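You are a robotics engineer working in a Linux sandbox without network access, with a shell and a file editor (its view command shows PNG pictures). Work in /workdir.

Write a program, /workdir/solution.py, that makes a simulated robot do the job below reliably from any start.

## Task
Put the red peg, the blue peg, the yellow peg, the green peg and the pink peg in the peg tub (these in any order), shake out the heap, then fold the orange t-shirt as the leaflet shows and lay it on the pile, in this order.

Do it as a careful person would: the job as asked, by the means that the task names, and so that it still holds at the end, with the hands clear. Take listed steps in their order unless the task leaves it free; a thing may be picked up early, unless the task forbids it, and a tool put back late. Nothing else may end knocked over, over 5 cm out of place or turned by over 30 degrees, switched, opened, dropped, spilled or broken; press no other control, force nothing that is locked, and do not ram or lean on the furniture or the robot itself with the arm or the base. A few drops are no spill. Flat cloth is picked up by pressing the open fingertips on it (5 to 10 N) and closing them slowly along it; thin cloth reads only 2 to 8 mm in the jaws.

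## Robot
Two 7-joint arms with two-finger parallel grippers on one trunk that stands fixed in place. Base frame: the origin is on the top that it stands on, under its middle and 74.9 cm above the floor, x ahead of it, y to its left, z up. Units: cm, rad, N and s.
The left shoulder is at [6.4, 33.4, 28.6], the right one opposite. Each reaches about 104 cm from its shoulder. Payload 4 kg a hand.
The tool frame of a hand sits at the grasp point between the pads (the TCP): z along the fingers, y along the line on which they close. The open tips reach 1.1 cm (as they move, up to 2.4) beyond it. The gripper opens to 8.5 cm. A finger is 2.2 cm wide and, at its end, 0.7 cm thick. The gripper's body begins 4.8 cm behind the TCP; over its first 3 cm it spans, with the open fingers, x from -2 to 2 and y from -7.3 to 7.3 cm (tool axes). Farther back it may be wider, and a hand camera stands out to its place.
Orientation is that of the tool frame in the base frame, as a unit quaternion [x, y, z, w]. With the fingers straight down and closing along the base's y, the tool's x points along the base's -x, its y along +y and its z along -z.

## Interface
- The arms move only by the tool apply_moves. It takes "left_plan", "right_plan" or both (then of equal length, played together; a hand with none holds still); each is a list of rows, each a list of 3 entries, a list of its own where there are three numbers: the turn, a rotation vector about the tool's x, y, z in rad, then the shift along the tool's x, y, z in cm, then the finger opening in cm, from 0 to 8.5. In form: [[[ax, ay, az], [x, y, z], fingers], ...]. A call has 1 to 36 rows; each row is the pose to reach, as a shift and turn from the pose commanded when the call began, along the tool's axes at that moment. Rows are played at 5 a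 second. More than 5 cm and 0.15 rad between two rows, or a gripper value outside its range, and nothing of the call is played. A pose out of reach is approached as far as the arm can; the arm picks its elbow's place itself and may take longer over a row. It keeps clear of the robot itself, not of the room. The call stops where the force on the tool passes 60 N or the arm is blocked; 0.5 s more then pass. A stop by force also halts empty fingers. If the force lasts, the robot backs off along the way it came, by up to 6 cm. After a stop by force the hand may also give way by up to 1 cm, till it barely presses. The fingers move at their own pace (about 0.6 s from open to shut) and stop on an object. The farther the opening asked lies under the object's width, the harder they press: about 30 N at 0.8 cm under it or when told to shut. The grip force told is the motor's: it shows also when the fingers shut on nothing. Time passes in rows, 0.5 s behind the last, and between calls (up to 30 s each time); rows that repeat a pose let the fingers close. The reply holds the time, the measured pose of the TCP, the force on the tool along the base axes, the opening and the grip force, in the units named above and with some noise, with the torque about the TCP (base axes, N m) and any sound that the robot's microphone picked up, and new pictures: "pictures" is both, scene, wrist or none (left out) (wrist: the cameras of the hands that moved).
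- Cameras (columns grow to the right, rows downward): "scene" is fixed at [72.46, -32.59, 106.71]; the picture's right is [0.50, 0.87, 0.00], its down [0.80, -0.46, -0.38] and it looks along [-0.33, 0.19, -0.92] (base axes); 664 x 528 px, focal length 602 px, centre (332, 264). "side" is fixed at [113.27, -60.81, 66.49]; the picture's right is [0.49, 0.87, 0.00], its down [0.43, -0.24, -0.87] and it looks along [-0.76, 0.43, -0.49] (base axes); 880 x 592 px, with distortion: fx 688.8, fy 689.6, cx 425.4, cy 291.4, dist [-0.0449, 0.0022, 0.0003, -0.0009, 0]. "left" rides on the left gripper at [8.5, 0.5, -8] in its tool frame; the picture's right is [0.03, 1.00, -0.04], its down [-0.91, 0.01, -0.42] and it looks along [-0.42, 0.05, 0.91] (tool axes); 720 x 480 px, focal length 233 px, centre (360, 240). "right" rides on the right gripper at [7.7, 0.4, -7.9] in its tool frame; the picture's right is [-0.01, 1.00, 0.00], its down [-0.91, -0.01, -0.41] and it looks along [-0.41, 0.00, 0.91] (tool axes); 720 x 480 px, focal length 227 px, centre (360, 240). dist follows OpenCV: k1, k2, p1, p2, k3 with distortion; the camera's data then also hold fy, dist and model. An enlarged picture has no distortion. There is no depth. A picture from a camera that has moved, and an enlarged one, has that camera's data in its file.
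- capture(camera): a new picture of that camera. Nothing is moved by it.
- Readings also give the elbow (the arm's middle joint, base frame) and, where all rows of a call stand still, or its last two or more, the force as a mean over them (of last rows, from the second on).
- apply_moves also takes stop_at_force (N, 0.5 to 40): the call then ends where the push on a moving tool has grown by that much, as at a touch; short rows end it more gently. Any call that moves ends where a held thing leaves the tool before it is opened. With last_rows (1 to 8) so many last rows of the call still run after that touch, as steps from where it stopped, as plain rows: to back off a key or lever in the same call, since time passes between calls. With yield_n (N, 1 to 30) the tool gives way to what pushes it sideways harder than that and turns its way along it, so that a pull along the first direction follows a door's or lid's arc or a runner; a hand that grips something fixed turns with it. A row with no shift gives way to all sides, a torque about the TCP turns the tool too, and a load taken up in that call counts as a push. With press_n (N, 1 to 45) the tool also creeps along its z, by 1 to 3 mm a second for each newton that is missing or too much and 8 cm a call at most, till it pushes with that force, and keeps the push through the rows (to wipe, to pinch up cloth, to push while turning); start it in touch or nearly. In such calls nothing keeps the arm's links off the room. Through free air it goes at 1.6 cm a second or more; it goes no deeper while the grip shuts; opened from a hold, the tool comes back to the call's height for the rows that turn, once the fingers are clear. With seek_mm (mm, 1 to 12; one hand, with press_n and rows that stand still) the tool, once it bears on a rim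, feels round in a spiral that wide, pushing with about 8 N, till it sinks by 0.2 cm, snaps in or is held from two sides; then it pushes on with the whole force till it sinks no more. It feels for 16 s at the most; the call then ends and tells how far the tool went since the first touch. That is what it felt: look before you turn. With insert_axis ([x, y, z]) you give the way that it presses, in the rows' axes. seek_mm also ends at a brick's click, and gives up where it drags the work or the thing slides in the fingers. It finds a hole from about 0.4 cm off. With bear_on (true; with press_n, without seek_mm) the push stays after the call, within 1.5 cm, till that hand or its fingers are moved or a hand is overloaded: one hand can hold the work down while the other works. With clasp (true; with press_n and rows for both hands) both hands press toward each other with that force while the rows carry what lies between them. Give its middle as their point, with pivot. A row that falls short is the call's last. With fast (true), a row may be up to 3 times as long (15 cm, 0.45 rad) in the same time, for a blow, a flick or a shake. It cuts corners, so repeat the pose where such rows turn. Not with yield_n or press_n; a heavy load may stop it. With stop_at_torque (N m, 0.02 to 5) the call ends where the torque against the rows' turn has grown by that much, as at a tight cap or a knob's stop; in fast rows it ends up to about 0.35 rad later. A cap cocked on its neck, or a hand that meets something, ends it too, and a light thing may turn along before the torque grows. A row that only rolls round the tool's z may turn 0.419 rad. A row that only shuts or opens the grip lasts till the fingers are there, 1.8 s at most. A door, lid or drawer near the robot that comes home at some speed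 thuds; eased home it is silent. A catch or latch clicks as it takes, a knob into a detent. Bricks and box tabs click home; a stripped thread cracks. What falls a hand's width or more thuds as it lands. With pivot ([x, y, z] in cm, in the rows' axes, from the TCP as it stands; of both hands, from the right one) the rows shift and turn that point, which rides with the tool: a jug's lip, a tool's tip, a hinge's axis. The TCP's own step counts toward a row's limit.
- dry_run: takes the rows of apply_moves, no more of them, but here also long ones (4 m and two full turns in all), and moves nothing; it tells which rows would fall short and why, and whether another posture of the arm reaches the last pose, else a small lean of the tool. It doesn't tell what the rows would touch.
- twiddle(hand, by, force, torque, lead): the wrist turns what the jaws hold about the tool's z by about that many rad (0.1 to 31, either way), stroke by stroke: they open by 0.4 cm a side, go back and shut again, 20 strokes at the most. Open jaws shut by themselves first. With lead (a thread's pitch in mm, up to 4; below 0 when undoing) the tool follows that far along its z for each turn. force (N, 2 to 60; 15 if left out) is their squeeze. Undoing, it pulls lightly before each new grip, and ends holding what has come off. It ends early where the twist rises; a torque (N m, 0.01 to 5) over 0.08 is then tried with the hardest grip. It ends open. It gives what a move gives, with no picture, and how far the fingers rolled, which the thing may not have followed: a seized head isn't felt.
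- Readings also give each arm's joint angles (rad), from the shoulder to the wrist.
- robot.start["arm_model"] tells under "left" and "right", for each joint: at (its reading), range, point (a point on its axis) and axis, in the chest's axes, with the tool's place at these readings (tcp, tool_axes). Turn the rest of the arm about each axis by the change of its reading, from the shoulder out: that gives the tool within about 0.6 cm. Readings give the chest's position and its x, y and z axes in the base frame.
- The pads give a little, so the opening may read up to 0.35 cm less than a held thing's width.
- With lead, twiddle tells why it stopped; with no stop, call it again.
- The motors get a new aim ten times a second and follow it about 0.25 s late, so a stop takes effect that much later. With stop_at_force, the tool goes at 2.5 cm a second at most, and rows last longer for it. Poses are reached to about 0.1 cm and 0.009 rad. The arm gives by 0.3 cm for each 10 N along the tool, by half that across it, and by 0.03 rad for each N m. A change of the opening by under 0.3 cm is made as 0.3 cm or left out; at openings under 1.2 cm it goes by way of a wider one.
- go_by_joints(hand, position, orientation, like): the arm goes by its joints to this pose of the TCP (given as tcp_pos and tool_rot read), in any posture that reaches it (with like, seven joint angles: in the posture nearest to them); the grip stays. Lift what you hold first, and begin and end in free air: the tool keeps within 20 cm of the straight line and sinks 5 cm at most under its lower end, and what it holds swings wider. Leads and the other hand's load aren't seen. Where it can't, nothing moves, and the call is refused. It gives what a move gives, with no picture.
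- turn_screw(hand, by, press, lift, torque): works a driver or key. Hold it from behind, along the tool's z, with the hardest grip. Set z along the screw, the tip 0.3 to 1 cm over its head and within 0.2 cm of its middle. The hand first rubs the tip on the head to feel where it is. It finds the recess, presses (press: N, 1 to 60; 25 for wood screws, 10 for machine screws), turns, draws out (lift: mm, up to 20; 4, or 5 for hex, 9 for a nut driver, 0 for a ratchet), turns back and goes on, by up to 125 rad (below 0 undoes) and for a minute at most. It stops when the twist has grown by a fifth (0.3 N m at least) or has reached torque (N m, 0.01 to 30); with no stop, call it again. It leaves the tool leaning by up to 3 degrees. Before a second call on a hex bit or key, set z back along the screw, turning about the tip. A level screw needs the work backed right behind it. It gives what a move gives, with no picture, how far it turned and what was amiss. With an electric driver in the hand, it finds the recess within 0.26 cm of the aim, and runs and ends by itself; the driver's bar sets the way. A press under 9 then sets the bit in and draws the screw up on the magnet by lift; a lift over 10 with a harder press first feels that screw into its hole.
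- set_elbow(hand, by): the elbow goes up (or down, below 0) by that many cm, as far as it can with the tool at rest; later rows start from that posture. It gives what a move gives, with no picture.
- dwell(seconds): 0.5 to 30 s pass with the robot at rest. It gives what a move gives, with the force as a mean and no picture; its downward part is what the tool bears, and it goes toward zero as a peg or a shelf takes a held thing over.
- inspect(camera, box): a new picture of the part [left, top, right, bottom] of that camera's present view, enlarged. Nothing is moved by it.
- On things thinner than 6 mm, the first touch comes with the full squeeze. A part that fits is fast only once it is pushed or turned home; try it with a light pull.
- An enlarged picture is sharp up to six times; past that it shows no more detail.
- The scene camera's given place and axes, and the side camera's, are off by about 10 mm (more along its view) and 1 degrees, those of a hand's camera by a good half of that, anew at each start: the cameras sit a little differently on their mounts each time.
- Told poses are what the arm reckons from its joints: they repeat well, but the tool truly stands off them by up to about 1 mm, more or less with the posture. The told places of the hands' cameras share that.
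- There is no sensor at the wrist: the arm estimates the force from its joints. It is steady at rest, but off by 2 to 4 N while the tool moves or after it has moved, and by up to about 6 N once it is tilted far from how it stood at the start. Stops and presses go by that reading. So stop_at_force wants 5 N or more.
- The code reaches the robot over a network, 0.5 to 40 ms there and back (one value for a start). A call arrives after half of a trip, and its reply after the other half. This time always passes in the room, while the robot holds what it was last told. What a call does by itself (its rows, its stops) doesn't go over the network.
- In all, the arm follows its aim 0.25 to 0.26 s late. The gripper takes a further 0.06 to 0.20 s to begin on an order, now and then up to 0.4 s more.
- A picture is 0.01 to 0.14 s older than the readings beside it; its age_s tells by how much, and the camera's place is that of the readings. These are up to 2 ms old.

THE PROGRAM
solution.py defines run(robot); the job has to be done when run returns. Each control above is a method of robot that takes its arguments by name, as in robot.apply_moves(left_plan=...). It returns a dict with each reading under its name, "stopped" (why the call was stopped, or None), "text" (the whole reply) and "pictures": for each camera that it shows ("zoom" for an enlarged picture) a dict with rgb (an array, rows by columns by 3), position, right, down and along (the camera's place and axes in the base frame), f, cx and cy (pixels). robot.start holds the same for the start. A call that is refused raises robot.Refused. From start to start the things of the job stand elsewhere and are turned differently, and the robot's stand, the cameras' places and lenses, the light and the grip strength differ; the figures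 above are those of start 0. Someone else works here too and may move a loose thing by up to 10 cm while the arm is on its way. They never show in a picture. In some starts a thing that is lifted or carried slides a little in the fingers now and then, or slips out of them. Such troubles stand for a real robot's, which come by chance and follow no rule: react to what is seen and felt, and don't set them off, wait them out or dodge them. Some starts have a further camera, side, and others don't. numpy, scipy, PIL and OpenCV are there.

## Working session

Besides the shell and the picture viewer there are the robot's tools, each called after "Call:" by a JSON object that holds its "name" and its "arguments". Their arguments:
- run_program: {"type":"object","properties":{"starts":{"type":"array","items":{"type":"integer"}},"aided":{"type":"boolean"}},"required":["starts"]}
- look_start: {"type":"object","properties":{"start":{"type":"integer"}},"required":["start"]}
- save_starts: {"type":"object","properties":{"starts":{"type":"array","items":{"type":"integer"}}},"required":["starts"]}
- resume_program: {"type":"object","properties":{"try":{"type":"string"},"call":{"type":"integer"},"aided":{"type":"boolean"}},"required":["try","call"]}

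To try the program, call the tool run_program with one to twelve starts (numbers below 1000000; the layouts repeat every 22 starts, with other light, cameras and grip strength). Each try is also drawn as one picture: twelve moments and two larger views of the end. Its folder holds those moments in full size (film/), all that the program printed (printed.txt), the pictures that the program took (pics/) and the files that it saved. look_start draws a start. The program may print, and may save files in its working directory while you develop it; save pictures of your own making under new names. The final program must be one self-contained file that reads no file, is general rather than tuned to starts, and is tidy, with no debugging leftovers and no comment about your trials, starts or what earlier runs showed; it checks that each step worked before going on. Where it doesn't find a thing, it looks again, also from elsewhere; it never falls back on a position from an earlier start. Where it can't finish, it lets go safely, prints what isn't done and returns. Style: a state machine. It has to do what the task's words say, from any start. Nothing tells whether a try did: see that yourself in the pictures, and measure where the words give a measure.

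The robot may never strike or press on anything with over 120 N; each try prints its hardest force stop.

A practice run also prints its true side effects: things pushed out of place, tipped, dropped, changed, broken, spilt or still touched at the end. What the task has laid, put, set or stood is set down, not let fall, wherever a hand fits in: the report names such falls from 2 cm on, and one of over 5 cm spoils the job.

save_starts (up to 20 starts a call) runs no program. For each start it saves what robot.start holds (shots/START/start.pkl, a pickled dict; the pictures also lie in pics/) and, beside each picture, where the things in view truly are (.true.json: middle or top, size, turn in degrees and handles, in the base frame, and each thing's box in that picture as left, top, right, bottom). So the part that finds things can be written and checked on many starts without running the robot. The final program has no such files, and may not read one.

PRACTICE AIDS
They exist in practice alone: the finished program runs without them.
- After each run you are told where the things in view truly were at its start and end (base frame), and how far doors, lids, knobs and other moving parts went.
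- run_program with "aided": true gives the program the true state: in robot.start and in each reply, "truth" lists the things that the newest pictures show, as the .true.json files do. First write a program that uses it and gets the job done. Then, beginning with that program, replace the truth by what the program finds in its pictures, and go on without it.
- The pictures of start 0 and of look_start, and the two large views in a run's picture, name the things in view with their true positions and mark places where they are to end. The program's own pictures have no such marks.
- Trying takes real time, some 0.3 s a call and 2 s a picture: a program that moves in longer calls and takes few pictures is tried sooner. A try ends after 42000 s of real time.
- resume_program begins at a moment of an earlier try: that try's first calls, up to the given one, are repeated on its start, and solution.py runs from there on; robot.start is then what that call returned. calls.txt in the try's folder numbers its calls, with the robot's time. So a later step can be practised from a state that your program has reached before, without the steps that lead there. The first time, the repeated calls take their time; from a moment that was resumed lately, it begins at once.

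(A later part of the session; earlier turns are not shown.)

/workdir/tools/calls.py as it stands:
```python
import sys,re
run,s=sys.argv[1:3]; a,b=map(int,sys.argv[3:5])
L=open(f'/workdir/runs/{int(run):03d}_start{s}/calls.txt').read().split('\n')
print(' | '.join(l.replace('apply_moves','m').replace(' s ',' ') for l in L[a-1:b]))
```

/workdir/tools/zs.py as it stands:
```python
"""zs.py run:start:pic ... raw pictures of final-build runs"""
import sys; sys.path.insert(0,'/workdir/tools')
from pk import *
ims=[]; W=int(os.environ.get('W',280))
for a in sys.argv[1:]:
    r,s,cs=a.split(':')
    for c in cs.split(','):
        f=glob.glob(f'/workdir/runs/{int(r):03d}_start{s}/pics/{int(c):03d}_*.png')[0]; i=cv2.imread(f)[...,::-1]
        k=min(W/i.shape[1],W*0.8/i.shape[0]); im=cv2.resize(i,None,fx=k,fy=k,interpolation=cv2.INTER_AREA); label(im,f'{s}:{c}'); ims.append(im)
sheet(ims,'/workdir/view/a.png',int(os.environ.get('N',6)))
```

View /workdir/runs/056_start240/film.png

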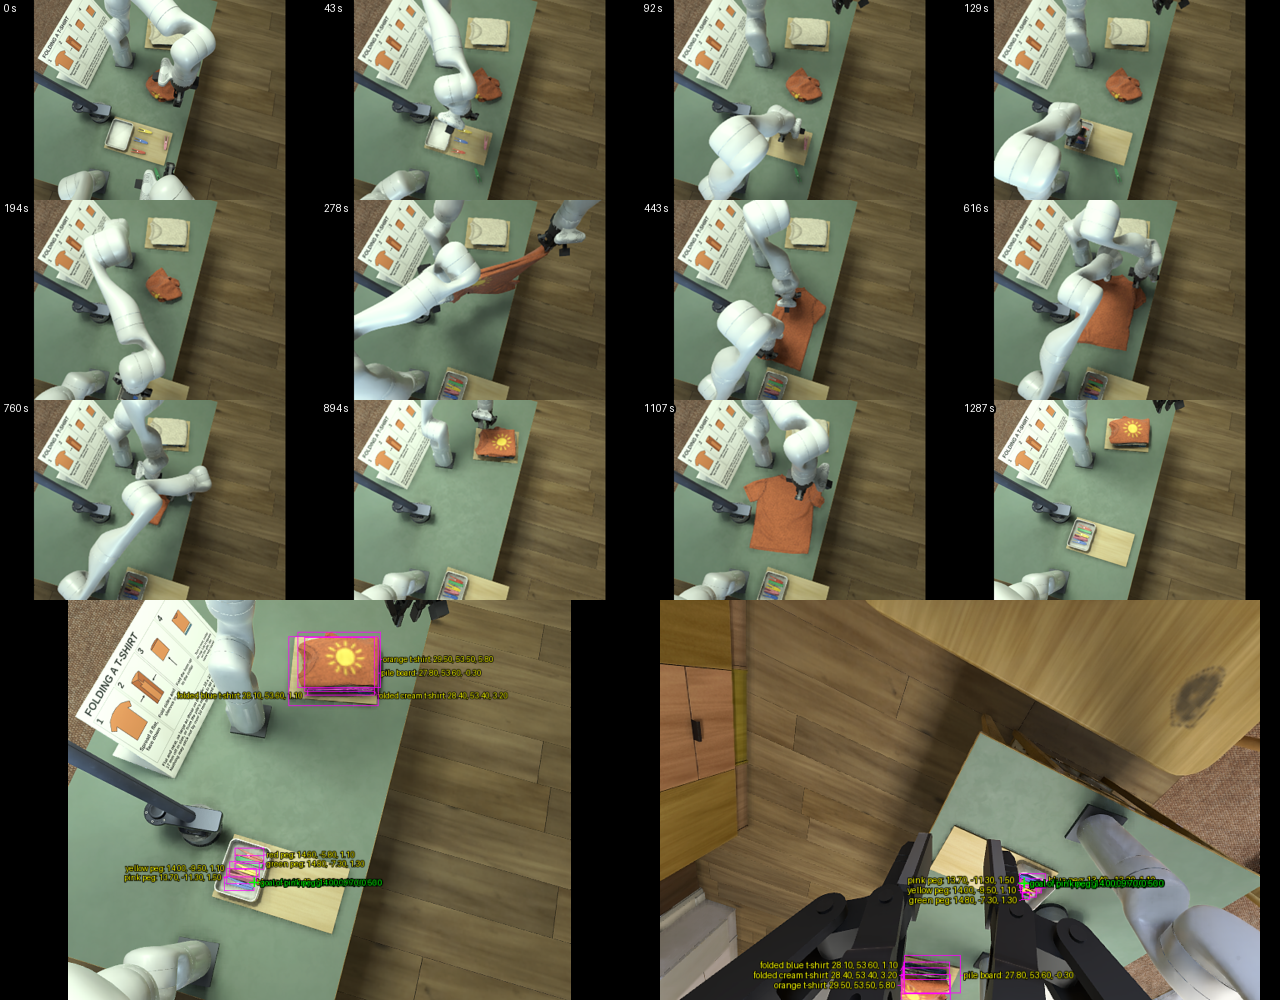

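```bash
cd /workdir && python3 tools/calls.py 56 240 150 235; W=260 N=7 python3 tools/zs.py 56:240:139,152,166,181,197,212,234,248,259,271,274,288,302,320,337,352,366,380,391,402,415,432,446,460,471,481,492,507,517,530,541,556,571,583,593,604,609,625; cat dev/src/60_spread.py
```

```text
150 297.7 m | 151 299.2 m | 152 300.6 m | 153 304.6 m | 154 306.0 m | 155 308.4 m | 156 314.1 m | 157 315.3 m | 158 316.6 m | 159 317.5 m | 160 326.9 m | 161 328.9 m | 162 328.9 capture | 163 329.0 inspect | 164 335.4 m | 165 336.9 m | 166 338.1 m | 167 342.3 m | 168 343.8 m | 169 346.2 m | 170 352.2 m | 171 354.2 m | 172 355.7 m | 173 357.4 m | 174 363.4 m | 175 363.4 capture | 176 363.5 inspect | 177 367.3 m | 178 368.9 m | 179 370.2 m | 180 373.2 m | 181 374.3 m | 182 375.1 m | 183 376.0 m | 184 380.5 m | 185 382.0 m | 186 383.2 m | 187 384.7 m | 188 385.9 m | 189 387.9 m | 190 389.7 m | 191 390.9 m | 192 392.0 m | 193 395.7 m | 194 399.2 m | 195 399.3 capture | 196 399.3 inspect | 197 404.3 m | 198 405.7 m | 199 406.9 m | 200 410.9 m | 201 411.9 m | 202 414.2 m | 203 419.9 m | 204 421.9 m | 205 422.8 m | 206 423.8 m | 207 426.5 m | 208 426.6 capture | 209 426.6 inspect | 210 433.4 m | 211 436.3 m | 212 437.6 m | 213 441.9 m | 214 443.0 m | 215 444.0 m | 216 444.9 m | 217 449.1 m | 218 449.1 capture | 219 449.1 inspect | 220 453.4 m | 221 455.6 set_elbow | 222 457.4 m | 223 458.6 m | 224 461.5 m | 225 463.0 m | 226 463.9 m | 227 464.9 m | 228 468.2 m | 229 468.2 capture | 230 468.3 inspect | 231 470.0 m | 232 470.0 capture | 233 470.1 inspect | 234 476.4 m | 235 477.5 set_elbow
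/workdir/view/a.png (1038, 1820, 3)
    # ---- shaking out and spreading

    def study_pile(self):
        """See just where the pile stands and which way its collars point."""
        room = self.room
        self.fallback = self.study_pile
        if not self.again("study pile", 3):
            return self.survey
        doubts = self.visits["study pile"] - 1
        self.views.append(self.look(room.pile.corners((34, 30)), 32.0 + 8 * doubts, doubts > 0))
        self.eyes.calibrate(self.views)
        aimed, found = room.pile, find_pile(self.views[-1], room, room.pile)
        room.pile = found or aimed
        room.update()
        return self.make_room if found and norm(found.origin - aimed.origin) < 7 else self.study_pile

    def make_room(self):
        """Slide the peg board aside if the shirt can't well be folded where it stands."""
        room, board = self.room, self.board
        self.fallback = self.make_room
        if board.home:
            self.see_board()
        self.layout = Layout(room, self.pile)
        if self.layout.cost > CRAMPED and self.again("make room", 2):
            least, best = self.layout.cost - 5, None
            with room.as_if(**board.things(None)):
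                wanted = [bench.world(RIM[::4]) for _, bench in Layout(room, self.pile).benches.values()]
            stands, sliding = board.stands([room.heap + 9 * along(a) for a in range(6)])
            sliding += 5 * np.abs(stands.angle - room.board.angle) + 0.2 * over(8.0, stands.gap(PEG_BOARD, wanted)) ** 2
            for _, stand in stands.few(sliding, 3):
                with room.as_if(**board.things(stand)):
                    cost = Layout(room, self.pile).cost + board.plan(stand)[0]
                if cost < least:
                    least, best = cost, stand
            if best:
                board.slide(best)
                return self.make_room
        self.laid = Frame(room.heap, 0.0).corners((34, 34))
        self.fallback = self.shake_out
        return self.shake_out

    def see_board(self):
        self.room.tub = find_tub(self.see_tray(self.board, find_board), self.room) or self.room.tub
        self.room.update()

    def see_shirt(self, height=0.5):
        """Look at where the shirt was left, and from elsewhere if it is not all in view."""
        room, points = self.room, self.laid
        for attempt in range(4):
            view = self.look(points, 46.0, attempt > 1)
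            shirt = Shirt(view, room, Grid(Frame(points.mean(0), 0.0), (110, 110), 0.5), height)
            if not shirt.found:
                points = Frame(self.layout.middle + 20 * along(2.1 * attempt), 0.0).corners((50, 50))
                continue
            frame, size = shirt.grid.rectangle(shirt.mask)
            rim = shirt.grid.depth(shirt.mask)
            self.laid = points = cv2.convexHull((shirt.outline + 3 * unit(shirt.outline - shirt.centre)).astype(np.float32))[::2, 0]
            around = shirt.tones[(rim < -0.9) & (rim > -2), 2]
            if 4 * np.isnan(around).mean() + np.mean(around < -1.3) < 0.03 or attempt > 1:
                for picture in (self.eyes.enlarge(view, xyz(frame.corners(size + 4), room.table)), view):
                    self.shirt = Shirt(picture, room, Grid(Frame(frame.origin, 0.0), (72, 72), 0.125), height)
                    if self.shirt.found and self.shirt.area > 0.92 * shirt.area:
                        return self.shirt
        raise Trouble("the t-shirt is not to be seen")

    def trail(self, spot, shakes):
        """Lift the shirt by one spot, shake it and draw it out on the table; returns where the spot ends."""
        arms, cloth, table = self.arms, self.cloth, self.room.table
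        spot, outline = cloth.level_spot(spot), np.array([(-2, 4), (48, 8), (48, -8), (-2, -4)])
        places = Places.roomy(self.room, outline)
        cost = places.crowding(self.room, outline)
        cost += np.minimum(pair_strain(places.at((0, 0)), places.at((46, 0))), pair_strain(places.at((46, 0)), places.at((0, 0))))
        cost += 0.05 * norm(places.at((23, 0))[:, :2] - self.layout.middle)
        (_, lane), hand = min(((places.best(cost + arms.cost({h: [cloth.over_spot(spot, 0.0)]}) + strain(h, places.at((0, 0)))
                                            + strain(h, places.at((40, 0), 52))), h) for h in HANDS), key=lambda c: c[0][0])
        top = xyz(lane.world((28, 0)), table + 57)
        lift = [Way(xyz(spot.at, table + 16)), Way((xyz(self.shirt.centre, table + 30) + top) / 2), Way(top)]
        lay = [Way(xyz(lane.world((ahead, 0)), table + height)) for ahead, height in LAY_BY_ONE_END]
        lay[-1].at[2] += self.room.surface(lane.origin) - table
        cloth.pinch({hand: spot}, {hand: lift}, 16.0)
        arms.go({hand: lift}, {hand: lay}, pace=BRISK)
        if shakes:
            cloth.shake([hand], -0.4 * along(azimuth(hand, top)), 10.0, shakes)
        arms.go({hand: lay})
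        cloth.check_held([hand])
        self.laid = lane.world([(-4, 8), (52, 12), (52, -12), (-4, -8)])
        cloth.let_go([hand], 5.5)
        return lane.origin

    def shake_out(self):
        """Hanging from any spot, the shirt's lowest point is an end of it; from that end, the opposite one."""
        if not self.again("shake out", 11):
            return self.give_up
        shirt, self.widest, self.visits["lay_by_hem"] = self.see_shirt(), 0.0, 0
        frame, follows = shirt.match()
        angles = frame.angle + np.radians((-135, 135) if follows[RIM_HEM].sum() > 15 else range(0, 360, 30))
        rim = [shirt.spot(shirt.outermost(along(a)), 2.0) for a in angles]
        held = self.trail(min(rim, key=lambda spot: min(strain(h, xyz(spot.at, 0.0)) for h in HANDS)
                              + 0.5 * over(10.0, self.room.grid.at(self.room.clear, spot.at))
                              - 0.1 * norm(spot.at - shirt.centre)), 3)
        shirt = self.see_shirt()
        held = self.trail(shirt.spot(shirt.farthest(held)), 1)
        shirt = self.see_shirt()
        tail = shirt.farthest(held)
        self.relay([self.cloth.level_spot(shirt.spot(end)) for end in (tail, shirt.farthest(tail))], DIAGONAL + 1,
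                   LAY_BY_DIAGONAL, np.array([(-2, 25), (26, 10), (26, -10), (-2, -25)]),
                   lambda places: 0.5 * places.one_hand((20, 0)))
        return self.judge

    def judge(self):
        """See how the shirt lies, and what brings it nearer to lying flat and face down where it can be folded."""
        self.fallback = self.judge
        shirt = self.see_shirt()
        frame, follows = shirt.match()
        self.frame, here = frame, Places(frame.origin, frame.angle)
        hem, top = follows[RIM_HEM].sum(), follows[RIM[:, 0] > 24].sum()
        hem_off = norm(frame.local(shirt.corners(frame, deg(135))) - [HEM, HEM * MIRROR]).max()
        collar_off = norm(shirt.collar(frame) - [NECK, NECK * MIRROR]).max()
        body, yoke = shirt.covers(frame, (2, 31), (-13, 14)), shirt.covers(frame, (31, 38), (-13, 14))
        slack = 0.25 * over(self.visits.get("lay", 0), 4)
        sleeves_lie = shirt.sleeves(frame) > 2.0 - slack
        hem_lies, top_lies = hem_off < 2.7 + slack and hem > 15, collar_off < 2.4 + slack and yoke > 0.96
        self.measures = dict(hem=hem, top=top, hem_off=hem_off, collar_off=collar_off, body=body, yoke=yoke, area=shirt.area, sun=shirt.grid.area(shirt.sun), fold=self.layout.folding(here)[0], move=self.layout.moving_on(here)[0])  # DEV
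        if hem_lies and top_lies and sleeves_lie and body > 0.97 and shirt.area > 1235 and not shirt.face_up:
            if self.layout.folding(here, BODY)[0] < self.layout.moving_on(here)[0] + 8 or not self.again("move the shirt", 2):
                return self.fold_sides
        if not self.again("lay", 20):
            return self.give_up
        if hem_lies and top < 10 and self.visits["lay_by_hem"]:
            return self.shake_out
        if shirt.area > self.widest + 60:
            self.widest, self.visits["lay_by_hem"], self.visits["lay_by_shoulders"] = shirt.area, 0, 0
        for possible, state in ((hem_lies, self.lay_by_hem), (top > 25 - 10 * hem_lies and yoke > 0.85, self.lay_by_shoulders),
                                (hem > 8 and follows.sum() > 24, self.lay_by_hem)):
            if possible and self.again(state.__name__, 1 if hem_lies and top_lies and not sleeves_lie else 2):
                self.visits["lay_by_hem" if state == self.lay_by_shoulders else "lay_by_shoulders"] = 0
                return state
        return self.shake_out

    def corner_spot(self, corner, edge, body):
        """A pinch at a corner, from which an edge runs one way and the body another."""
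        return self.cloth.level_spot(Spot(corner + 1.6 * edge + 1.1 * body, body, 3.6), corner + 9 * (edge + body))

    def lay_by_hem(self):
        shirt, frame = self.shirt, self.frame
        spots = [self.corner_spot(corner, -side * frame.left, frame.ahead)
                 if norm(frame.local(corner) - HEM * (1, side)) < 3 else self.cloth.level_spot(shirt.spot(corner))
                 for side, corner in zip((1, -1), shirt.corners(frame, deg(135)))]
        self.relay(spots, 31.0, LAY_BY_HEM, OUTLINE, self.layout.spreading, shirt.face_up)
        return self.judge

    def lay_by_shoulders(self):
        shirt, frame = self.shirt, self.frame
        spots = [self.corner_spot(shirt.nearest(frame.world(SHOULDER_TIP * (1, side))), -side * frame.left, -frame.ahead)
                 for side in (1, -1)]
        self.relay(spots, 31.0, LAY_BY_SHOULDERS, OUTLINE, self.layout.spreading, shirt.face_up)
        return self.judge

    def relay(self, spots, widest, path, outline, wish, flip=None):
        """Lift the shirt by two spots, draw them taut, shake it and lay it down again.

        It is laid where its outline has room and `wish` costs least, turned over or not if `flip` tells.
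        """
        arms, cloth, table, centre = self.arms, self.cloth, self.room.table, self.shirt.centre
        places = Places.roomy(self.room, outline)
        cost = places.crowding(self.room, outline) + wish(places)
        (first, highest), (last, _) = path[0], path[-1]
        half, choices = max(widest - 2, norm(spots[0].bite - spots[1].bite)) / 2 - 1, []
        tracks = np.array(list(itertools.product(np.linspace(last, 0.75 * last + 0.25 * first, 5), (1, -1))))
        free = np.minimum(self.room.clear, self.room.inland + 1)
        cost += 0.4 * np.max([over(3.5, self.room.grid.at(free, places.at(point))) for point in tracks * (1, half + 1)], 0) ** 2
        for pair in (spots, spots[::-1]):
            grasp = dict(zip(HANDS, pair))
            picking = arms.cost({hand: [cloth.over_spot(spot, 0.0)] for hand, spot in grasp.items()})
            picking += pair_strain(xyz(pair[0].at, 0.0), xyz(pair[1].at, 0.0))
            lying = np.sign((first - last) * across(centre - pair[1].at) @ (pair[0].at - pair[1].at))
            for side in (1, -1) if flip is None else (-lying if flip else lying,):
                laying = sum(places.two_hands((ahead, half), side, height) for ahead, height in (path[0], path[-1]))
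                for least, frame in places.few(cost + laying, 4):
                    ends = {hand: [Way(xyz(frame.world((ahead, SIDE[hand] * side * half)), table + height))
                                   for ahead, height in (path[0], path[-1])] for hand in HANDS}
                    choices.append((least + picking + arms.cost(ends), frame, side, grasp))
        _, frame, side, grasp = min(choices, key=lambda choice: choice[0])
        left, right = grasp["left"].bite, grasp["right"].bite
        middle, angle, span = (left + right) / 2, float(angle_of(left - right)), float(norm(left - right))
        final = frame.angle + side * math.pi / 2
        top = xyz(frame.world((0.6 * first + 0.4 * last, 0)), table + highest + 5)
        lift = cloth.abreast((xyz(middle, table), angle, span), (xyz(0.6 * middle + 0.4 * centre, table + 15), angle, span),
                             (xyz((centre + top[:2]) / 2, table + highest - 6), angle, span), (top, final, span))
        cloth.pinch(grasp, lift)
        self.laid = frame.world(outline)
        arms.go(lift, pace=(7.0, 0.2))
        cloth.check_held(HANDS)
        span = cloth.stretch(widest)
        cloth.shake(HANDS, -0.7 * np.sign(frame.ahead[0] + 1e-6) * frame.ahead, 4.5, 2)
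        tracks = frame.world(tracks * (1, span / 2))
        floor, forward = self.room.surface(tracks[:2]).max(), np.sign(last - first) * frame.ahead
        floors = [max(floor, self.room.highest(tracks, 2.5))] * (len(path) - 1) + [max(floor, self.room.highest(tracks[:2], 1.5))]
        lay = cloth.abreast(cloth.line(), *[(xyz(frame.world((ahead, 0)), max(table + height, floor + 0.8)), final, span)
                                            for (ahead, height), floor in zip(path, floors)])
        for path in lay.values():
            path.append(Way(path[-1].at + xyz(cloth.free_stroke(path[-1].at, forward, 5.0 * bool(flip)), 0.0)))
        cloth.lay(lay, 4.0)
```

View /workdir/view/a.png

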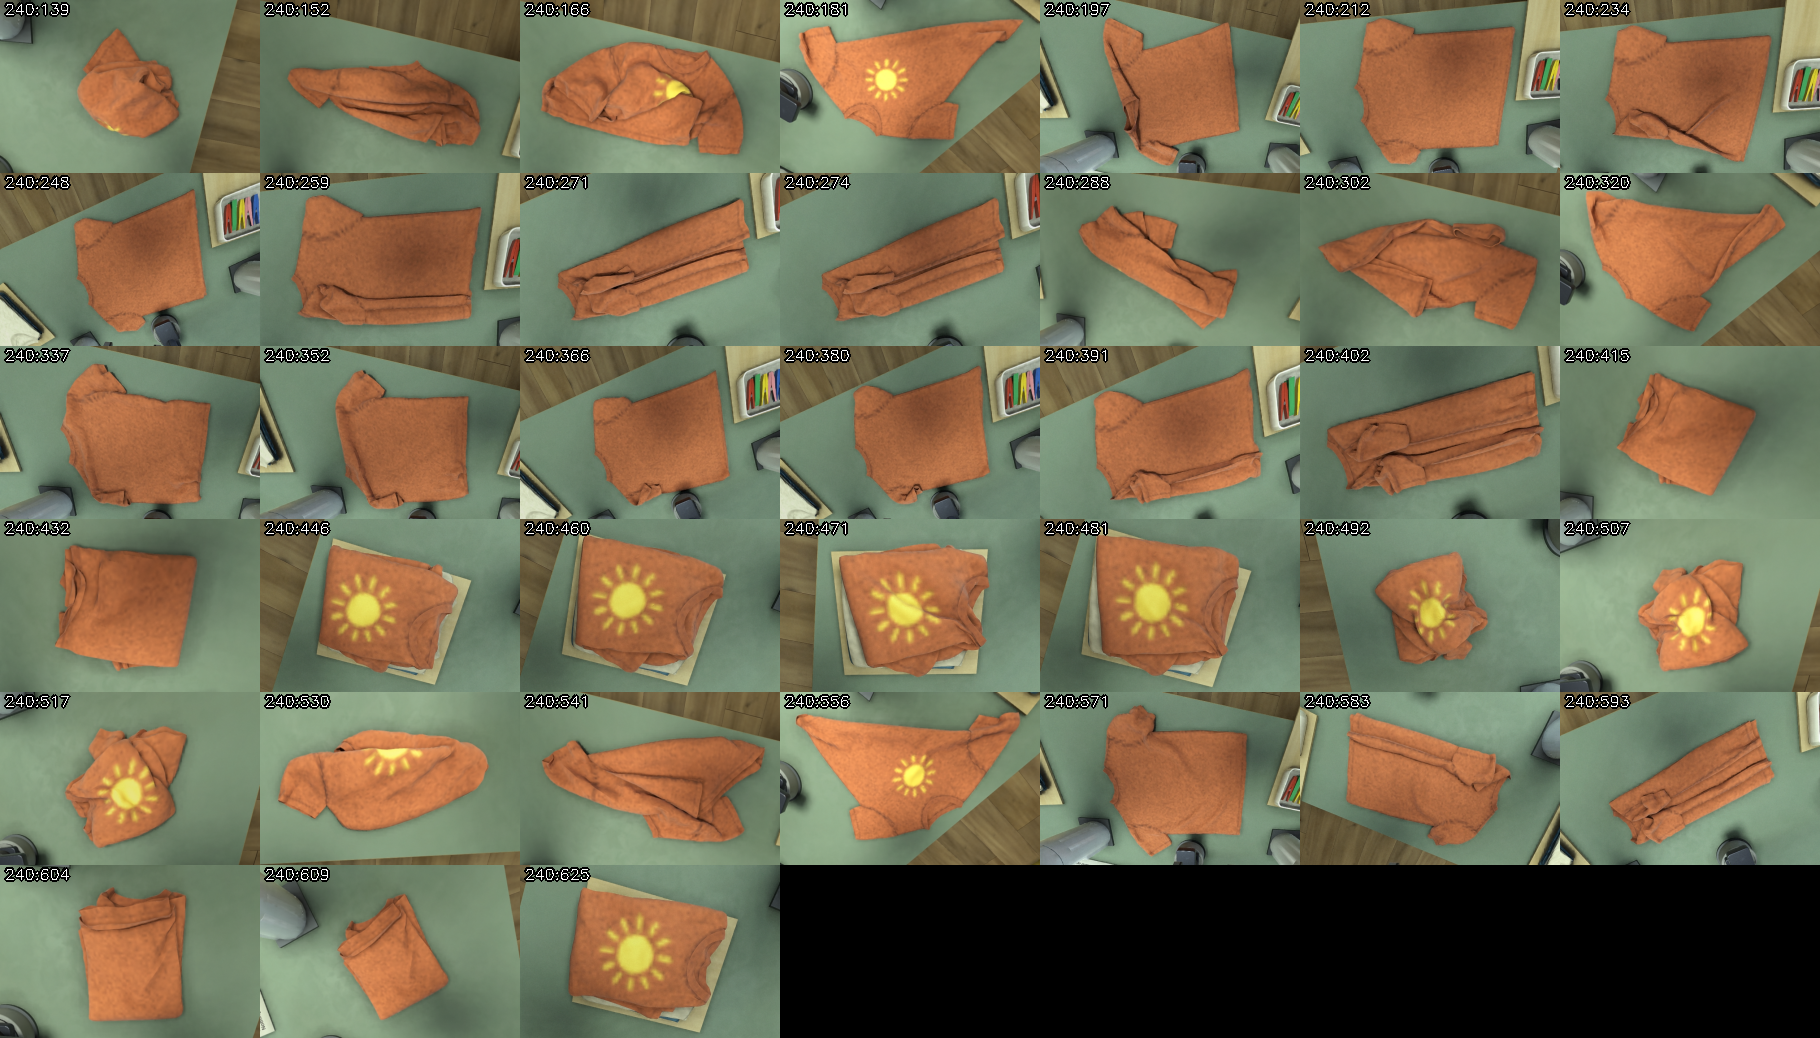

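```bash
cd /workdir && cat dev/src/30_shirt.py; for f in layreg skew2 neck rebuild; do echo "#### $f"; cat tools/$f.py; done
```

```text
# ---------------------------------------------------------------- the shirt

# The flat shirt in its own frame: from the middle of the hem toward the collar, and to the left.
HEM, ARMPIT, LOWER_CUFF, CUFF, SHOULDER_TIP, NECK = (
    np.array(p) for p in ((0, 15.6), (25.3, 15.6), (24.2, 18.3), (33.3, 23.0), (37.8, 15.4), (41.8, 5.4)))
MIRROR = np.array([1.0, -1.0])
HALF_OUTLINE = np.array([HEM, ARMPIT, LOWER_CUFF, CUFF, SHOULDER_TIP, (39.8, 9.0), NECK, (40.3, 2.0)])
OUTLINE = np.concatenate([HALF_OUTLINE, HALF_OUTLINE[::-1] * MIRROR])
BODY = np.array([HEM, SHOULDER_TIP, SHOULDER_TIP * MIRROR, HEM * MIRROR])
DIAGONAL = 51.0


def walk(polygon, step):
    """Points at even steps round a polygon, and the way inward from each."""
    closed = np.r_[polygon, polygon[:1]]
    gone = np.r_[0, np.cumsum(norm(np.diff(closed, axis=0)))]
    points = np.stack([np.interp(np.arange(0, gone[-1], step), gone, c) for c in closed.T], -1)
    forward = unit(np.roll(points, -1, 0) - np.roll(points, 1, 0))
    return points, across(forward) * np.sign((across(points) * forward).sum())


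RIM, RIM_INWARD = walk(OUTLINE, 1.0)
RIM_HEM = RIM[:, 0] < 0.1
RIM_STITCHED = RIM_HEM | (np.abs(RIM[:, 1]) > LOWER_CUFF[1]) & (RIM[:, 0] < CUFF[0])


@dataclass
class Spot:
    """A place to pinch the cloth, and the way into the cloth from there."""
    at: np.ndarray
    inward: np.ndarray
    opening: float = 4.2
    slack: float = deg(90)
    thickness: float = 0.0      # how high the pressed cloth holds the fingers
    scoop: float = 0.0          # how far the hand leans for the outer finger to get under a thick edge
    least: float = 0.0          # how thick the pinch has to be to hold all layers

    @property
    def bite(self):
        """Where the fingers meet."""
        return self.at + 0.3 * self.opening * self.inward


class Shirt:
    """The shirt as it lies in one view."""

    def __init__(self, view, room, grid, height=0.5):
        self.grid = grid
        self.tones = view.sample(xyz(grid.xy, room.table + height))
        allowed = room.grid.at((room.heights <= FULL_PILE_TOP) & (room.inland > -0.5), grid.xy)
        if room.leaflet:
            allowed &= ~grid.box(room.leaflet, np.subtract(LEAFLET, 3))
        eye, above = view.position[:2], view.position[2] - room.table
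        maybe_floor = room.grid.at(room.inland < 0.5, eye + (grid.xy - eye) * above / (above - height))
        orange = grid.opened(orange_cells(grid, redness(self.tones) * allowed * (1 - 0.21 * maybe_floor)), 0.3)
        parts = grid.blobs(grid.closed(orange, 0.5), 60)
        self.found = bool(parts)
        if self.found:
            redder, bluer, lighter = cv2.split(self.tones - np.nanmedian(self.tones[parts[0]], 0))
            yellow = (redder < -0.15) & (bluer < -0.12) & (lighter > 0.2) & (self.tones[..., 1] < -0.18)
            self.sun = yellow & allowed & grid.closed(parts[0], 4.0)
            self.mask = ndimage.binary_fill_holes(grid.blobs(grid.closed(parts[0] | self.sun, 0.5), 60)[0])
            self.points, self.face_up = grid.xy[self.mask], grid.area(self.sun) > 3
            self.centre, self.area = self.points.mean(0), grid.area(self.mask)
            edge = cv2.findContours(self.mask.astype(np.uint8), cv2.RETR_EXTERNAL, cv2.CHAIN_APPROX_NONE)[0][0]
            self.outline = grid.place(edge[:, 0, ::-1])

    def stitching(self, points, inward):
        """How clearly a line of stitches runs beside the outline at each of its points, from 0 to 1."""
        depths, beside = np.arange(0.5, 2.5, 0.1), np.arange(-1.5, 1.6, 0.25)
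        patch = points[:, None, None] + depths[:, None, None] * inward[:, None, None] + beside[:, None] * across(inward)[:, None, None]
        light = ndimage.uniform_filter1d(np.nan_to_num(self.grid.at(self.tones[..., 2], patch)).mean(2), 3, 0, mode="wrap")
        groove = np.minimum(light[:, :-8], light[:, 8:]) - light[:, 4:-4]
        return np.clip((groove.max(1) - 0.025) / 0.035, 0, 1) * (np.ptp(light, axis=1) < 0.22)

    def match(self):
        """The frame in which the flat shirt's rim follows the most of this outline, and how well at each point."""
        points, inward = walk(ndimage.gaussian_filter1d(self.outline, 3, 0, mode="wrap"), 1.0)
        stitched, grid = self.stitching(points, inward), Grid(Frame(self.centre, 0.0), (90, 90), 0.5)
        nearest = cKDTree(points).query(grid.xy)[1]
        angle = (angle_of(inward[::3])[:, None] - angle_of(RIM_INWARD)).ravel()

        def turned(local):
            return local[..., :1] * along(angle)[:, None] + local[..., 1:] * across(along(angle))[:, None]

        origin = np.repeat(points[::3], len(RIM), 0) - turned(np.tile(RIM, (len(points[::3]), 1))[:, None])[:, 0]
        for spread, count in ((1.5, 300), (1.2, 100), (1.0, 30), (0.9, 10), (0.9, 1)):
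            arm = turned(RIM)
            near = grid.at(nearest, origin[:, None] + arm)
            gap = points[near] - origin[:, None] - arm
            follows = np.exp(-0.5 * (norm(gap) / spread) ** 2) * over((inward[near] * turned(RIM_INWARD)).sum(-1)) ** 4
            astray = norm(origin + 21 * along(angle) - self.centre)
            score = (follows * np.where(RIM_STITCHED, 0.5 + 1.5 * stitched[near], 1 - 0.6 * stitched[near])).sum(1) - astray
            best = np.argsort(-score)[:count]
            normal, weight = inward[near[best]], follows[best]
            slopes = np.dstack([normal, (across(arm[best]) * normal).sum(-1)])
            step = np.linalg.solve(np.einsum("hn,hni,hnj->hij", weight, slopes, slopes) + np.eye(3),
                                   np.einsum("hn,hni->hi", weight * (gap[best] * normal).sum(-1), slopes)[..., None])[..., 0]
            origin, angle = origin[best] + step[:, :2], angle[best] + step[:, 2]
        return Frame(origin[0], float(angle[0])), weight[0]

    def spot(self, point, inset=1.6):
        """A pinch a little way in from a point of the outline."""
        inward = unit(self.points[norm(self.points - point) < 5].mean(0) - point)
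        return Spot(point + inset * inward, inward)

    def farthest(self, point):
        return self.outline[np.argmax(norm(self.outline - point))]

    def nearest(self, point):
        return self.outline[np.argmin(norm(self.outline - point))]

    def collar(self, frame):
        """The two tips of the collar, in the shirt's frame."""
        local = frame.local(self.outline)
        return np.array([local[np.argmax(local[:, 0] - 0.05 * (local[:, 1] - side * NECK[1]) ** 2)] for side in (1, -1)])

    def neckline(self, frame):
        """The same for the folded shirt, where they are the ends of the widest hollow ahead."""
        hull = cv2.convexHull(frame.local(self.outline).astype(np.float32))[:, 0].astype(float)
        widest = np.argmax(hull[:, 1] - np.roll(hull[:, 1], 1))
        return hull[[widest, widest - 1]]

    def sleeves(self, frame):
        """How far the shorter sleeve stands out from the body."""
        local = frame.local(self.outline)
        left = local[local[:, 0] > LOWER_CUFF[0], 1]
        return min(left.max(initial=0.0), -left.min(initial=0.0)) - ARMPIT[1]

    def covers(self, frame, ahead, left):
        """The share of a stretch of a frame that lies under the cloth."""
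        return self.grid.at(self.mask, frame.world(list(itertools.product(range(*ahead), range(*left))))).mean()

    def outermost(self, direction):
        return self.outline[np.argmax(self.outline @ direction)]

    def corners(self, frame, angle):
        """The outermost points at that angle to the left and to the right of a frame's direction."""
        return np.array([self.outermost(along(frame.angle + side * angle)) for side in (1, -1)])

    def edge(self, start, direction):
        """Where the cloth ends on the way from a point within it."""
        ray = start + np.arange(0, 40, 0.1)[:, None] * direction
        return ray[np.argmin(self.grid.at(self.mask, ray))]

    def rear_corner(self, frame, side):
        """The point of the edge behind a frame that lies a finger's width in from its left (1) or right (-1) end."""
        rear = frame.local(self.edge(frame.origin, -frame.ahead))[0]
        half = side * frame.local(self.edge(frame.world((rear + 3.5, 0)), side * frame.left))[1]
        return self.edge(frame.world((rear + 3.5, side * np.clip(half - 1.7, 5.8, 7.6))), -frame.ahead)

    def rectangle(self, angle):
        """The rectangle that follows the straight parts of the outline, pointing about that way, and its size."""
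        frame = Frame(self.centre, angle + wrap(self.grid.rectangle(self.mask)[0].angle - angle, math.pi / 2))
        for _ in range(2):
            spans = np.linspace(-0.33, 0.33, 9)[:, None] * np.ptp(frame.local(self.outline), axis=0)
            left, right = (frame.local([self.edge(frame.world((v, 0)), s * frame.left) for v in spans[:, 0]]) for s in (1, -1))
            top, bottom = (frame.local([self.edge(frame.world((0, u)), s * frame.ahead) for u in spans[:, 1]]) for s in (1, -1))
            high, low = np.array([top[:, 0].max(), left[:, 1].mean()]), np.array([bottom[:, 0].mean(), right[:, 1].mean()])
            frame = Frame(frame.world((high + low) / 2), frame.angle + np.polyfit(*(left + right).T, 1)[0])
        return frame, high - low

    def sticks_out(self, frame, size):
        """How far the cloth stands out beyond a rectangle."""
        return (np.abs(frame.local(self.outline)) - size / 2).max()


class Places:
    """Many frames on the table, so that the costs of all can be worked out at once."""

    def __init__(self, origin, angle):
        self.origin, self.angle = np.reshape(origin, (-1, 2)), np.ravel(angle)
        self.ahead = along(self.angle)

    @classmethod
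    def roomy(cls, room, outline):
        """The frames within reach in which cloth of this outline has the most room."""
        xy = room.grid.xy[::2, ::2][((room.clear > 0) & (room.inland > 0))[::2, ::2]]
        xy = xy[(xy[:, 0] > 0) & (norm(xy) < 96)]
        every = cls(np.repeat(xy, 36, 0), np.tile(np.radians(np.arange(0, 360, 10)), len(xy)))
        cost = every.crowding(room, outline) + sum(every.one_hand(point) for point in outline[::len(outline) // 4])
        best = np.argsort(cost)[:4000]
        return cls(every.origin[best], every.angle[best])

    def at(self, local, height=0.0):
        return xyz(self.origin + local[0] * self.ahead + local[1] * across(self.ahead), height)

    def crowding(self, room, outline, borne=None):
        """The cost of too little room for an outline, of which the table has to bear all but the cuffs, or just its middle."""
        borne = np.array(borne or (np.inf, 19.0 if outline is OUTLINE else np.inf))
        things = 0.2 * over(3.0, room.clear) ** 2 + 2.0 * over(1.5, room.clear) + 0.03 * over(7.0, room.clear) + 0.4 * room.floor
        edge = 0.2 * over(2.5, room.inland) ** 2 + 0.03 * over(7.0, room.inland)
        rim = walk(outline, 5.0)[0]
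        return sum(room.grid.at(things, self.at(p)) + room.grid.at(edge, self.at(np.clip(p, -borne, borne)))
                   for p in [*rim, *(rim[::3] + rim.mean(0)) / 2, rim.mean(0)])

    def gap(self, size, points):
        """How far a rectangle in each frame stays from all of these points."""
        offsets = np.reshape(points, (-1, 1, 2)) - self.origin
        local = np.stack([(offsets * axis).sum(-1) for axis in (self.ahead, across(self.ahead))], -1)
        return norm(over(np.abs(local), np.divide(size, 2))).min(0, initial=99.0)

    def one_hand(self, *points):
        return np.min([sum(strain(hand, self.at(p)) for p in points) for hand in HANDS], 0)

    def two_hands(self, local, side, height=0.0):
        """The strain with the left hand at a local point, mirrored if `side` is -1, and the right one opposite."""
        return pair_strain(self.at((local[0], side * local[1]), height), self.at((local[0], -side * local[1]), height))

    def frame(self, k):
        return Frame(self.origin[k], float(self.angle[k]))

    def best(self, cost):
        return float(np.min(cost)), self.frame(np.argmin(cost))

    def few(self, cost, count):
        """The best frames that differ from each other, with their costs."""
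        cost = np.array(cost, float)
        for _ in range(count):
            least, frame = self.best(cost)
            yield least, frame
            cost[norm(self.origin - frame.origin) / 7 + np.abs(wrap(self.angle - frame.angle)) / deg(28) < 1] += 1000

#### layreg
import sys,math,re; sys.path.insert(0,'/workdir/tools')
from pk import *
X=[]
for run in map(int,sys.argv[1:]):
  for s in sorted(int(d.split('start')[1]) for d in glob.glob(f'/workdir/runs/{run:03d}_start*')):
    txt=open(f'/workdir/runs/{run:03d}_start{s}/log.txt').read().split('\n')
    before=None; L={int(m[1]):l for l in txt if (m:=re.match(r'   c(\d+) ',l))}
    M={int(m[1]):{k:float(v) for k,v in re.findall(r'(\w+)=(\S+)',l)} for l in txt if (m:=re.match(r'   M c(\d+) check_pile',l))}
    for f in files(run,s):
        d=pickle.load(open(f,'rb')); n=int(f[-7:-4])
        if not d['zoom']: continue
        if d['state']=='lay_on_pile':
            d=load(f); sh=S.Shirt(view(d),room(d),S.Grid(S.Frame(np.mean(d['mem']['job']['laid'],0),0.0),(50,50),0.125),0.8); fr,size=sh.rectangle(un(d['mem']['job']['frame']).angle); before=(fr,size,n)
        if d['state']=='check_pile' and before and n in M:
            p=un(d['mem']['room']['pile']); R=[]; fr,size,n0=before; m=M[n]; before=None
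            for k in range(n0,n):
                h=[(eval(q[2]),float(q[3]),eval(q[4]),float(q[5]),eval(q[6])) for q in re.finditer(r'([LR])\[([^\]]+)\] h(\S+) l\[([^\]]+)\] o(\S+) F\[([^\]]+)\]',L.get(k,''))]
                if len(h)==2 and max(h[0][3],h[1][3])<2.5: R.append(h)
            hi=[i for i,h in enumerate(R) if h[0][0][2]>20]
            if not hi or m['edges']>6: continue
            a,t,b=R[hi[0]-1],R[hi[-1]],R[-1]
            A=fr.local([x[0][:2] for x in a]); A=A[np.argsort(A[:,1])]; B=p.local([x[0][:2] for x in b]); o=np.argsort(B[:,1]); B=B[o]
            slant=math.degrees(math.atan2(A[1,0]-A[0,0],A[1,1]-A[0,1])); tn=math.radians(m['turn'])
            row=dict(free=m['du']+11.5*tn, closed=m['du']-11.5*tn, vfree=m['dv']+m['length']/2-11.45, vclosed=m['dv']-m['length']/2+11.45, wid=m['width']-size[1],
                     slant=slant, off=A[:,1].mean(), come=p.local(fr.origin)[1], rot=math.degrees(S.wrap(p.angle+math.pi-fr.angle)), do=b[o[1]][3]-b[o[0]][3], roll=float(np.mean([np.dot(x[2],p.left) for x in b])), roll0=-float(np.mean([np.dot(x[2],fr.left) for x in a])), pitch=float(np.mean([np.dot(x[2],p.ahead) for x in b])), dz=t[o[1]][0][2]-t[o[0]][0][2], len=size[0], bite=A[:,0].mean()+size[0]/2, w=size[1])
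            X.append(list(row.values()))
            if os.environ.get('V'): print(f"{run}:{s}"," ".join(f"{k} {v:.1f}" for k,v in row.items()))
X=np.array(X); K=list(row); C=np.corrcoef(X.T); print(len(X))
print("       "," ".join(f"{k:>6}" for k in K))
for nm,r in (("mean",X.mean(0)),("sd",X.std(0)),*zip(K[:5],C)): print(f"{nm:7}"," ".join(f"{v:6.2f}" for v in r))
np.save('/tmp/layreg.npy',X)
#### skew2
import sys,math,re; sys.path.insert(0,'/workdir/tools')
from pk import *
for run in map(int,sys.argv[1:]):
  for s in sorted(int(d.split('start')[1]) for d in glob.glob(f'/workdir/runs/{run:03d}_start*')):
    before=None; L={int(m[1]):l for l in open(f'/workdir/runs/{run:03d}_start{s}/log.txt') if (m:=re.match(r'   c(\d+) ',l))}
    for f in files(run,s):
        d=pickle.load(open(f,'rb')); T=d['truth']
        if not d['zoom']: continue
        t=T['orange t-shirt']; n=int(f[-7:-4])
        if d['state']=='lay_on_pile': fr=un(d['mem']['job']['frame']); before=(fr.local(t['neck'][:2]),fr.local(np.array(t['own_corners'])[:2,:2]).mean(0),n,fr)
        if d['state']=='check_pile' and before:
            p=un(d['mem']['room']['pile']); R=[]
            for k in range(before[2],n):
                h=[(eval(m[2]),float(m[3]),eval(m[4]),float(m[5]),eval(m[6])) for m in re.finditer(r'([LR])\[([^\]]+)\] h(\S+) l\[([^\]]+)\] o(\S+) F\[([^\]]+)\]',L.get(k,''))]
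                if len(h)==2 and max(h[0][3],h[1][3])<2.5: R.append(h)
            a,b=R[0],R[-1]; sg=np.sign(p.local(b[0][0][:2])[1])  # + = toward left hand
            nk=(p.local(t['neck'][:2])[1]+before[0][1])*sg; hm=(p.local(np.array(t['own_corners'])[:2,:2]).mean(0)[1]+before[1][1])*sg
            def roll(h): u=S.unit(np.subtract(h[0][0],h[1][0])[:2]); return [round(float(u@x[2])) for x in h]
            def tw(h): u=math.degrees(S.angle_of(np.subtract(h[0][0],h[1][0])[:2])); return [round((x[1]-u+90)%180-90) for x in h]
            print(f"{run}:{s} neck {nk:+.1f} hem {hm:+.1f} o {a[0][3]} {a[1][3]} > {b[0][3]} {b[1][3]} F {a[0][4][2]} {a[1][4][2]} roll {roll(a)}>{roll(R[-2])}>{roll(b)} twist {tw(a)}>{tw(b)} v {[round(float(before[3].local(x[0][:2])[0]),1) for x in a]}"); before=None
#### neck
import sys,math,re; sys.path.insert(0,'/workdir/tools')
from pk import *
C='/tmp/neck.pkl'
if not os.path.exists(C):
  D=[]
  for f in sorted(sum((glob.glob(f'/workdir/runs/{r:03d}_start*/p[0-9]*.pkl') for r in range(32,60)),[])):
    d=pickle.load(open(f,'rb'))
    if not d['zoom'] or d['state'] not in('check_pile','straighten') or 'folded cream t-shirt' not in d['truth']: continue
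    d=load(f); p=un(d['mem']['room']['pile'])
    sh=S.Shirt(view(d),room(d),S.Grid(S.Frame(p.origin,0.0),(50,50),0.125),S.PILE_TOP+1.2)
    if sh.found and sh.face_up: D.append((f[14:],sh.outline,(p.origin,p.angle),(lambda r:(r.origin,r.angle))(sh.rectangle(p.angle)[0]),np.array(d['truth']['orange t-shirt']['neck'][:2])))
  pickle.dump(D,open(C,'wb'))
E=[]; ims=[]
for f,o,p,r,n in pickle.load(open(C,'rb')):
    p=S.Frame(*p); sh=S.Shirt.__new__(S.Shirt); sh.outline=o
    t=sh.neckline(p); n=p.local(n); e=t[:,1].mean()-n[1]; E.append((e,t[0,1]-t[1,1]))
    if abs(e)>0.8 or abs(E[-1][1]-10.3)>1.5:
        print(f,round(e,1),t.round(1).tolist(),n.round(1)); im=np.zeros((300,300,3),np.uint8); px=lambda q:(int(150-10*q[1]),int(150-10*q[0]))
        for q in p.local(o): cv2.circle(im,px(q),1,(255,140,0),-1)
        for q in t: cv2.circle(im,px(q),4,(255,255,255),1)
        cv2.circle(im,px(n),4,(0,255,0),-1); label(im,f[:-4],(30,150)); ims.append(im)
print(len(E),np.mean(E,0).round(2),np.std(E,0).round(2)); sheet(ims[:24],'/workdir/view/a.png',6)
#### rebuild
"""rebuild the state of a final-build try from its pictures"""
import sys,json,math; sys.path.insert(0,'/workdir/tools')
from fake import *
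def picture(run,s,n):
    f=glob.glob(f'/workdir/runs/{run:03d}_start{s}/pics/{n:03d}_*.png')[0]
    p=json.load(open(f[:-4]+'.json')); p['rgb']=cv2.imread(f)[...,::-1].copy(); return p,f[:-4].split('_')[-1]
def numbers(run,s): return [int(os.path.basename(f)[:3]) for f in sorted(glob.glob(f'/workdir/runs/{run:03d}_start{s}/pics/*.png')) if not os.path.basename(f).startswith('000')]
class Try:
    def __init__(t,run,s,table):
        t.run,t.s=run,s; t.rb=Fake(); j=t.j=S.Job(t.rb); r=j.room; N=numbers(run,s)
        for h in S.HANDS: j.arms.grip[h]=4.0; j.arms.unwind(h,[*S.REST[h],S.azimuth(h,S.REST[h]),0,0])
        c=f'/tmp/try_{run}_{s}.pkl'
        if os.path.exists(c):
            d,j.eyes.tint,j.eyes.error=pickle.load(open(c,'rb')); r.__dict__.update(d)
        else:
            j.views=[S.View(*picture(run,s,n)) for n in N[:6]]; j.eyes.balance(j.views); j.eyes.calibrate(j.views); r.survey(j.views); r.table=table
            v=t.view(N[6]); r.tub=S.find_tub(v,r) or r.tub; r.board=S.find_board(v,r,r.board) or r.board; r.update()
            pickle.dump((r.__dict__,j.eyes.tint,j.eyes.error),open(c,'wb'))
    def view(t,n):
        p,h=picture(t.run,t.s,n); return S.View(p,h).balanced(t.j.eyes.tint[h]).corrected(t.j.eyes.error)
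    def aim(t,v):
        h,w=v.rgb.shape[:2]; ray=np.r_[(np.array([w/2,h/2])-v.centre)/v.focal,1]@v.axes; return (v.position+ray*(0-v.position[2])/ray[2])[:2]
    def shirt(t,n,height=0.8):
        p=t.view(n-1); z=S.View(picture(t.run,t.s,n)[0],p.hand).corrected(t.j.eyes.error); c=t.aim(z); r=t.j.room
        z.balanced_like(p,S.xyz(S.Frame(c,0.).corners((26,26)),r.table))
        t.j.shirt=S.Shirt(z,r,S.Grid(S.Frame(c,0.),(72,72),0.125),height); return t.j.shirt
    def pile(t,n):
        v=t.view(n); r=t.j.room; p=S.find_pile(v,r,S.Frame(v.position[:2],0.))
        if p: r.pile=p; r.update()
        return p
```

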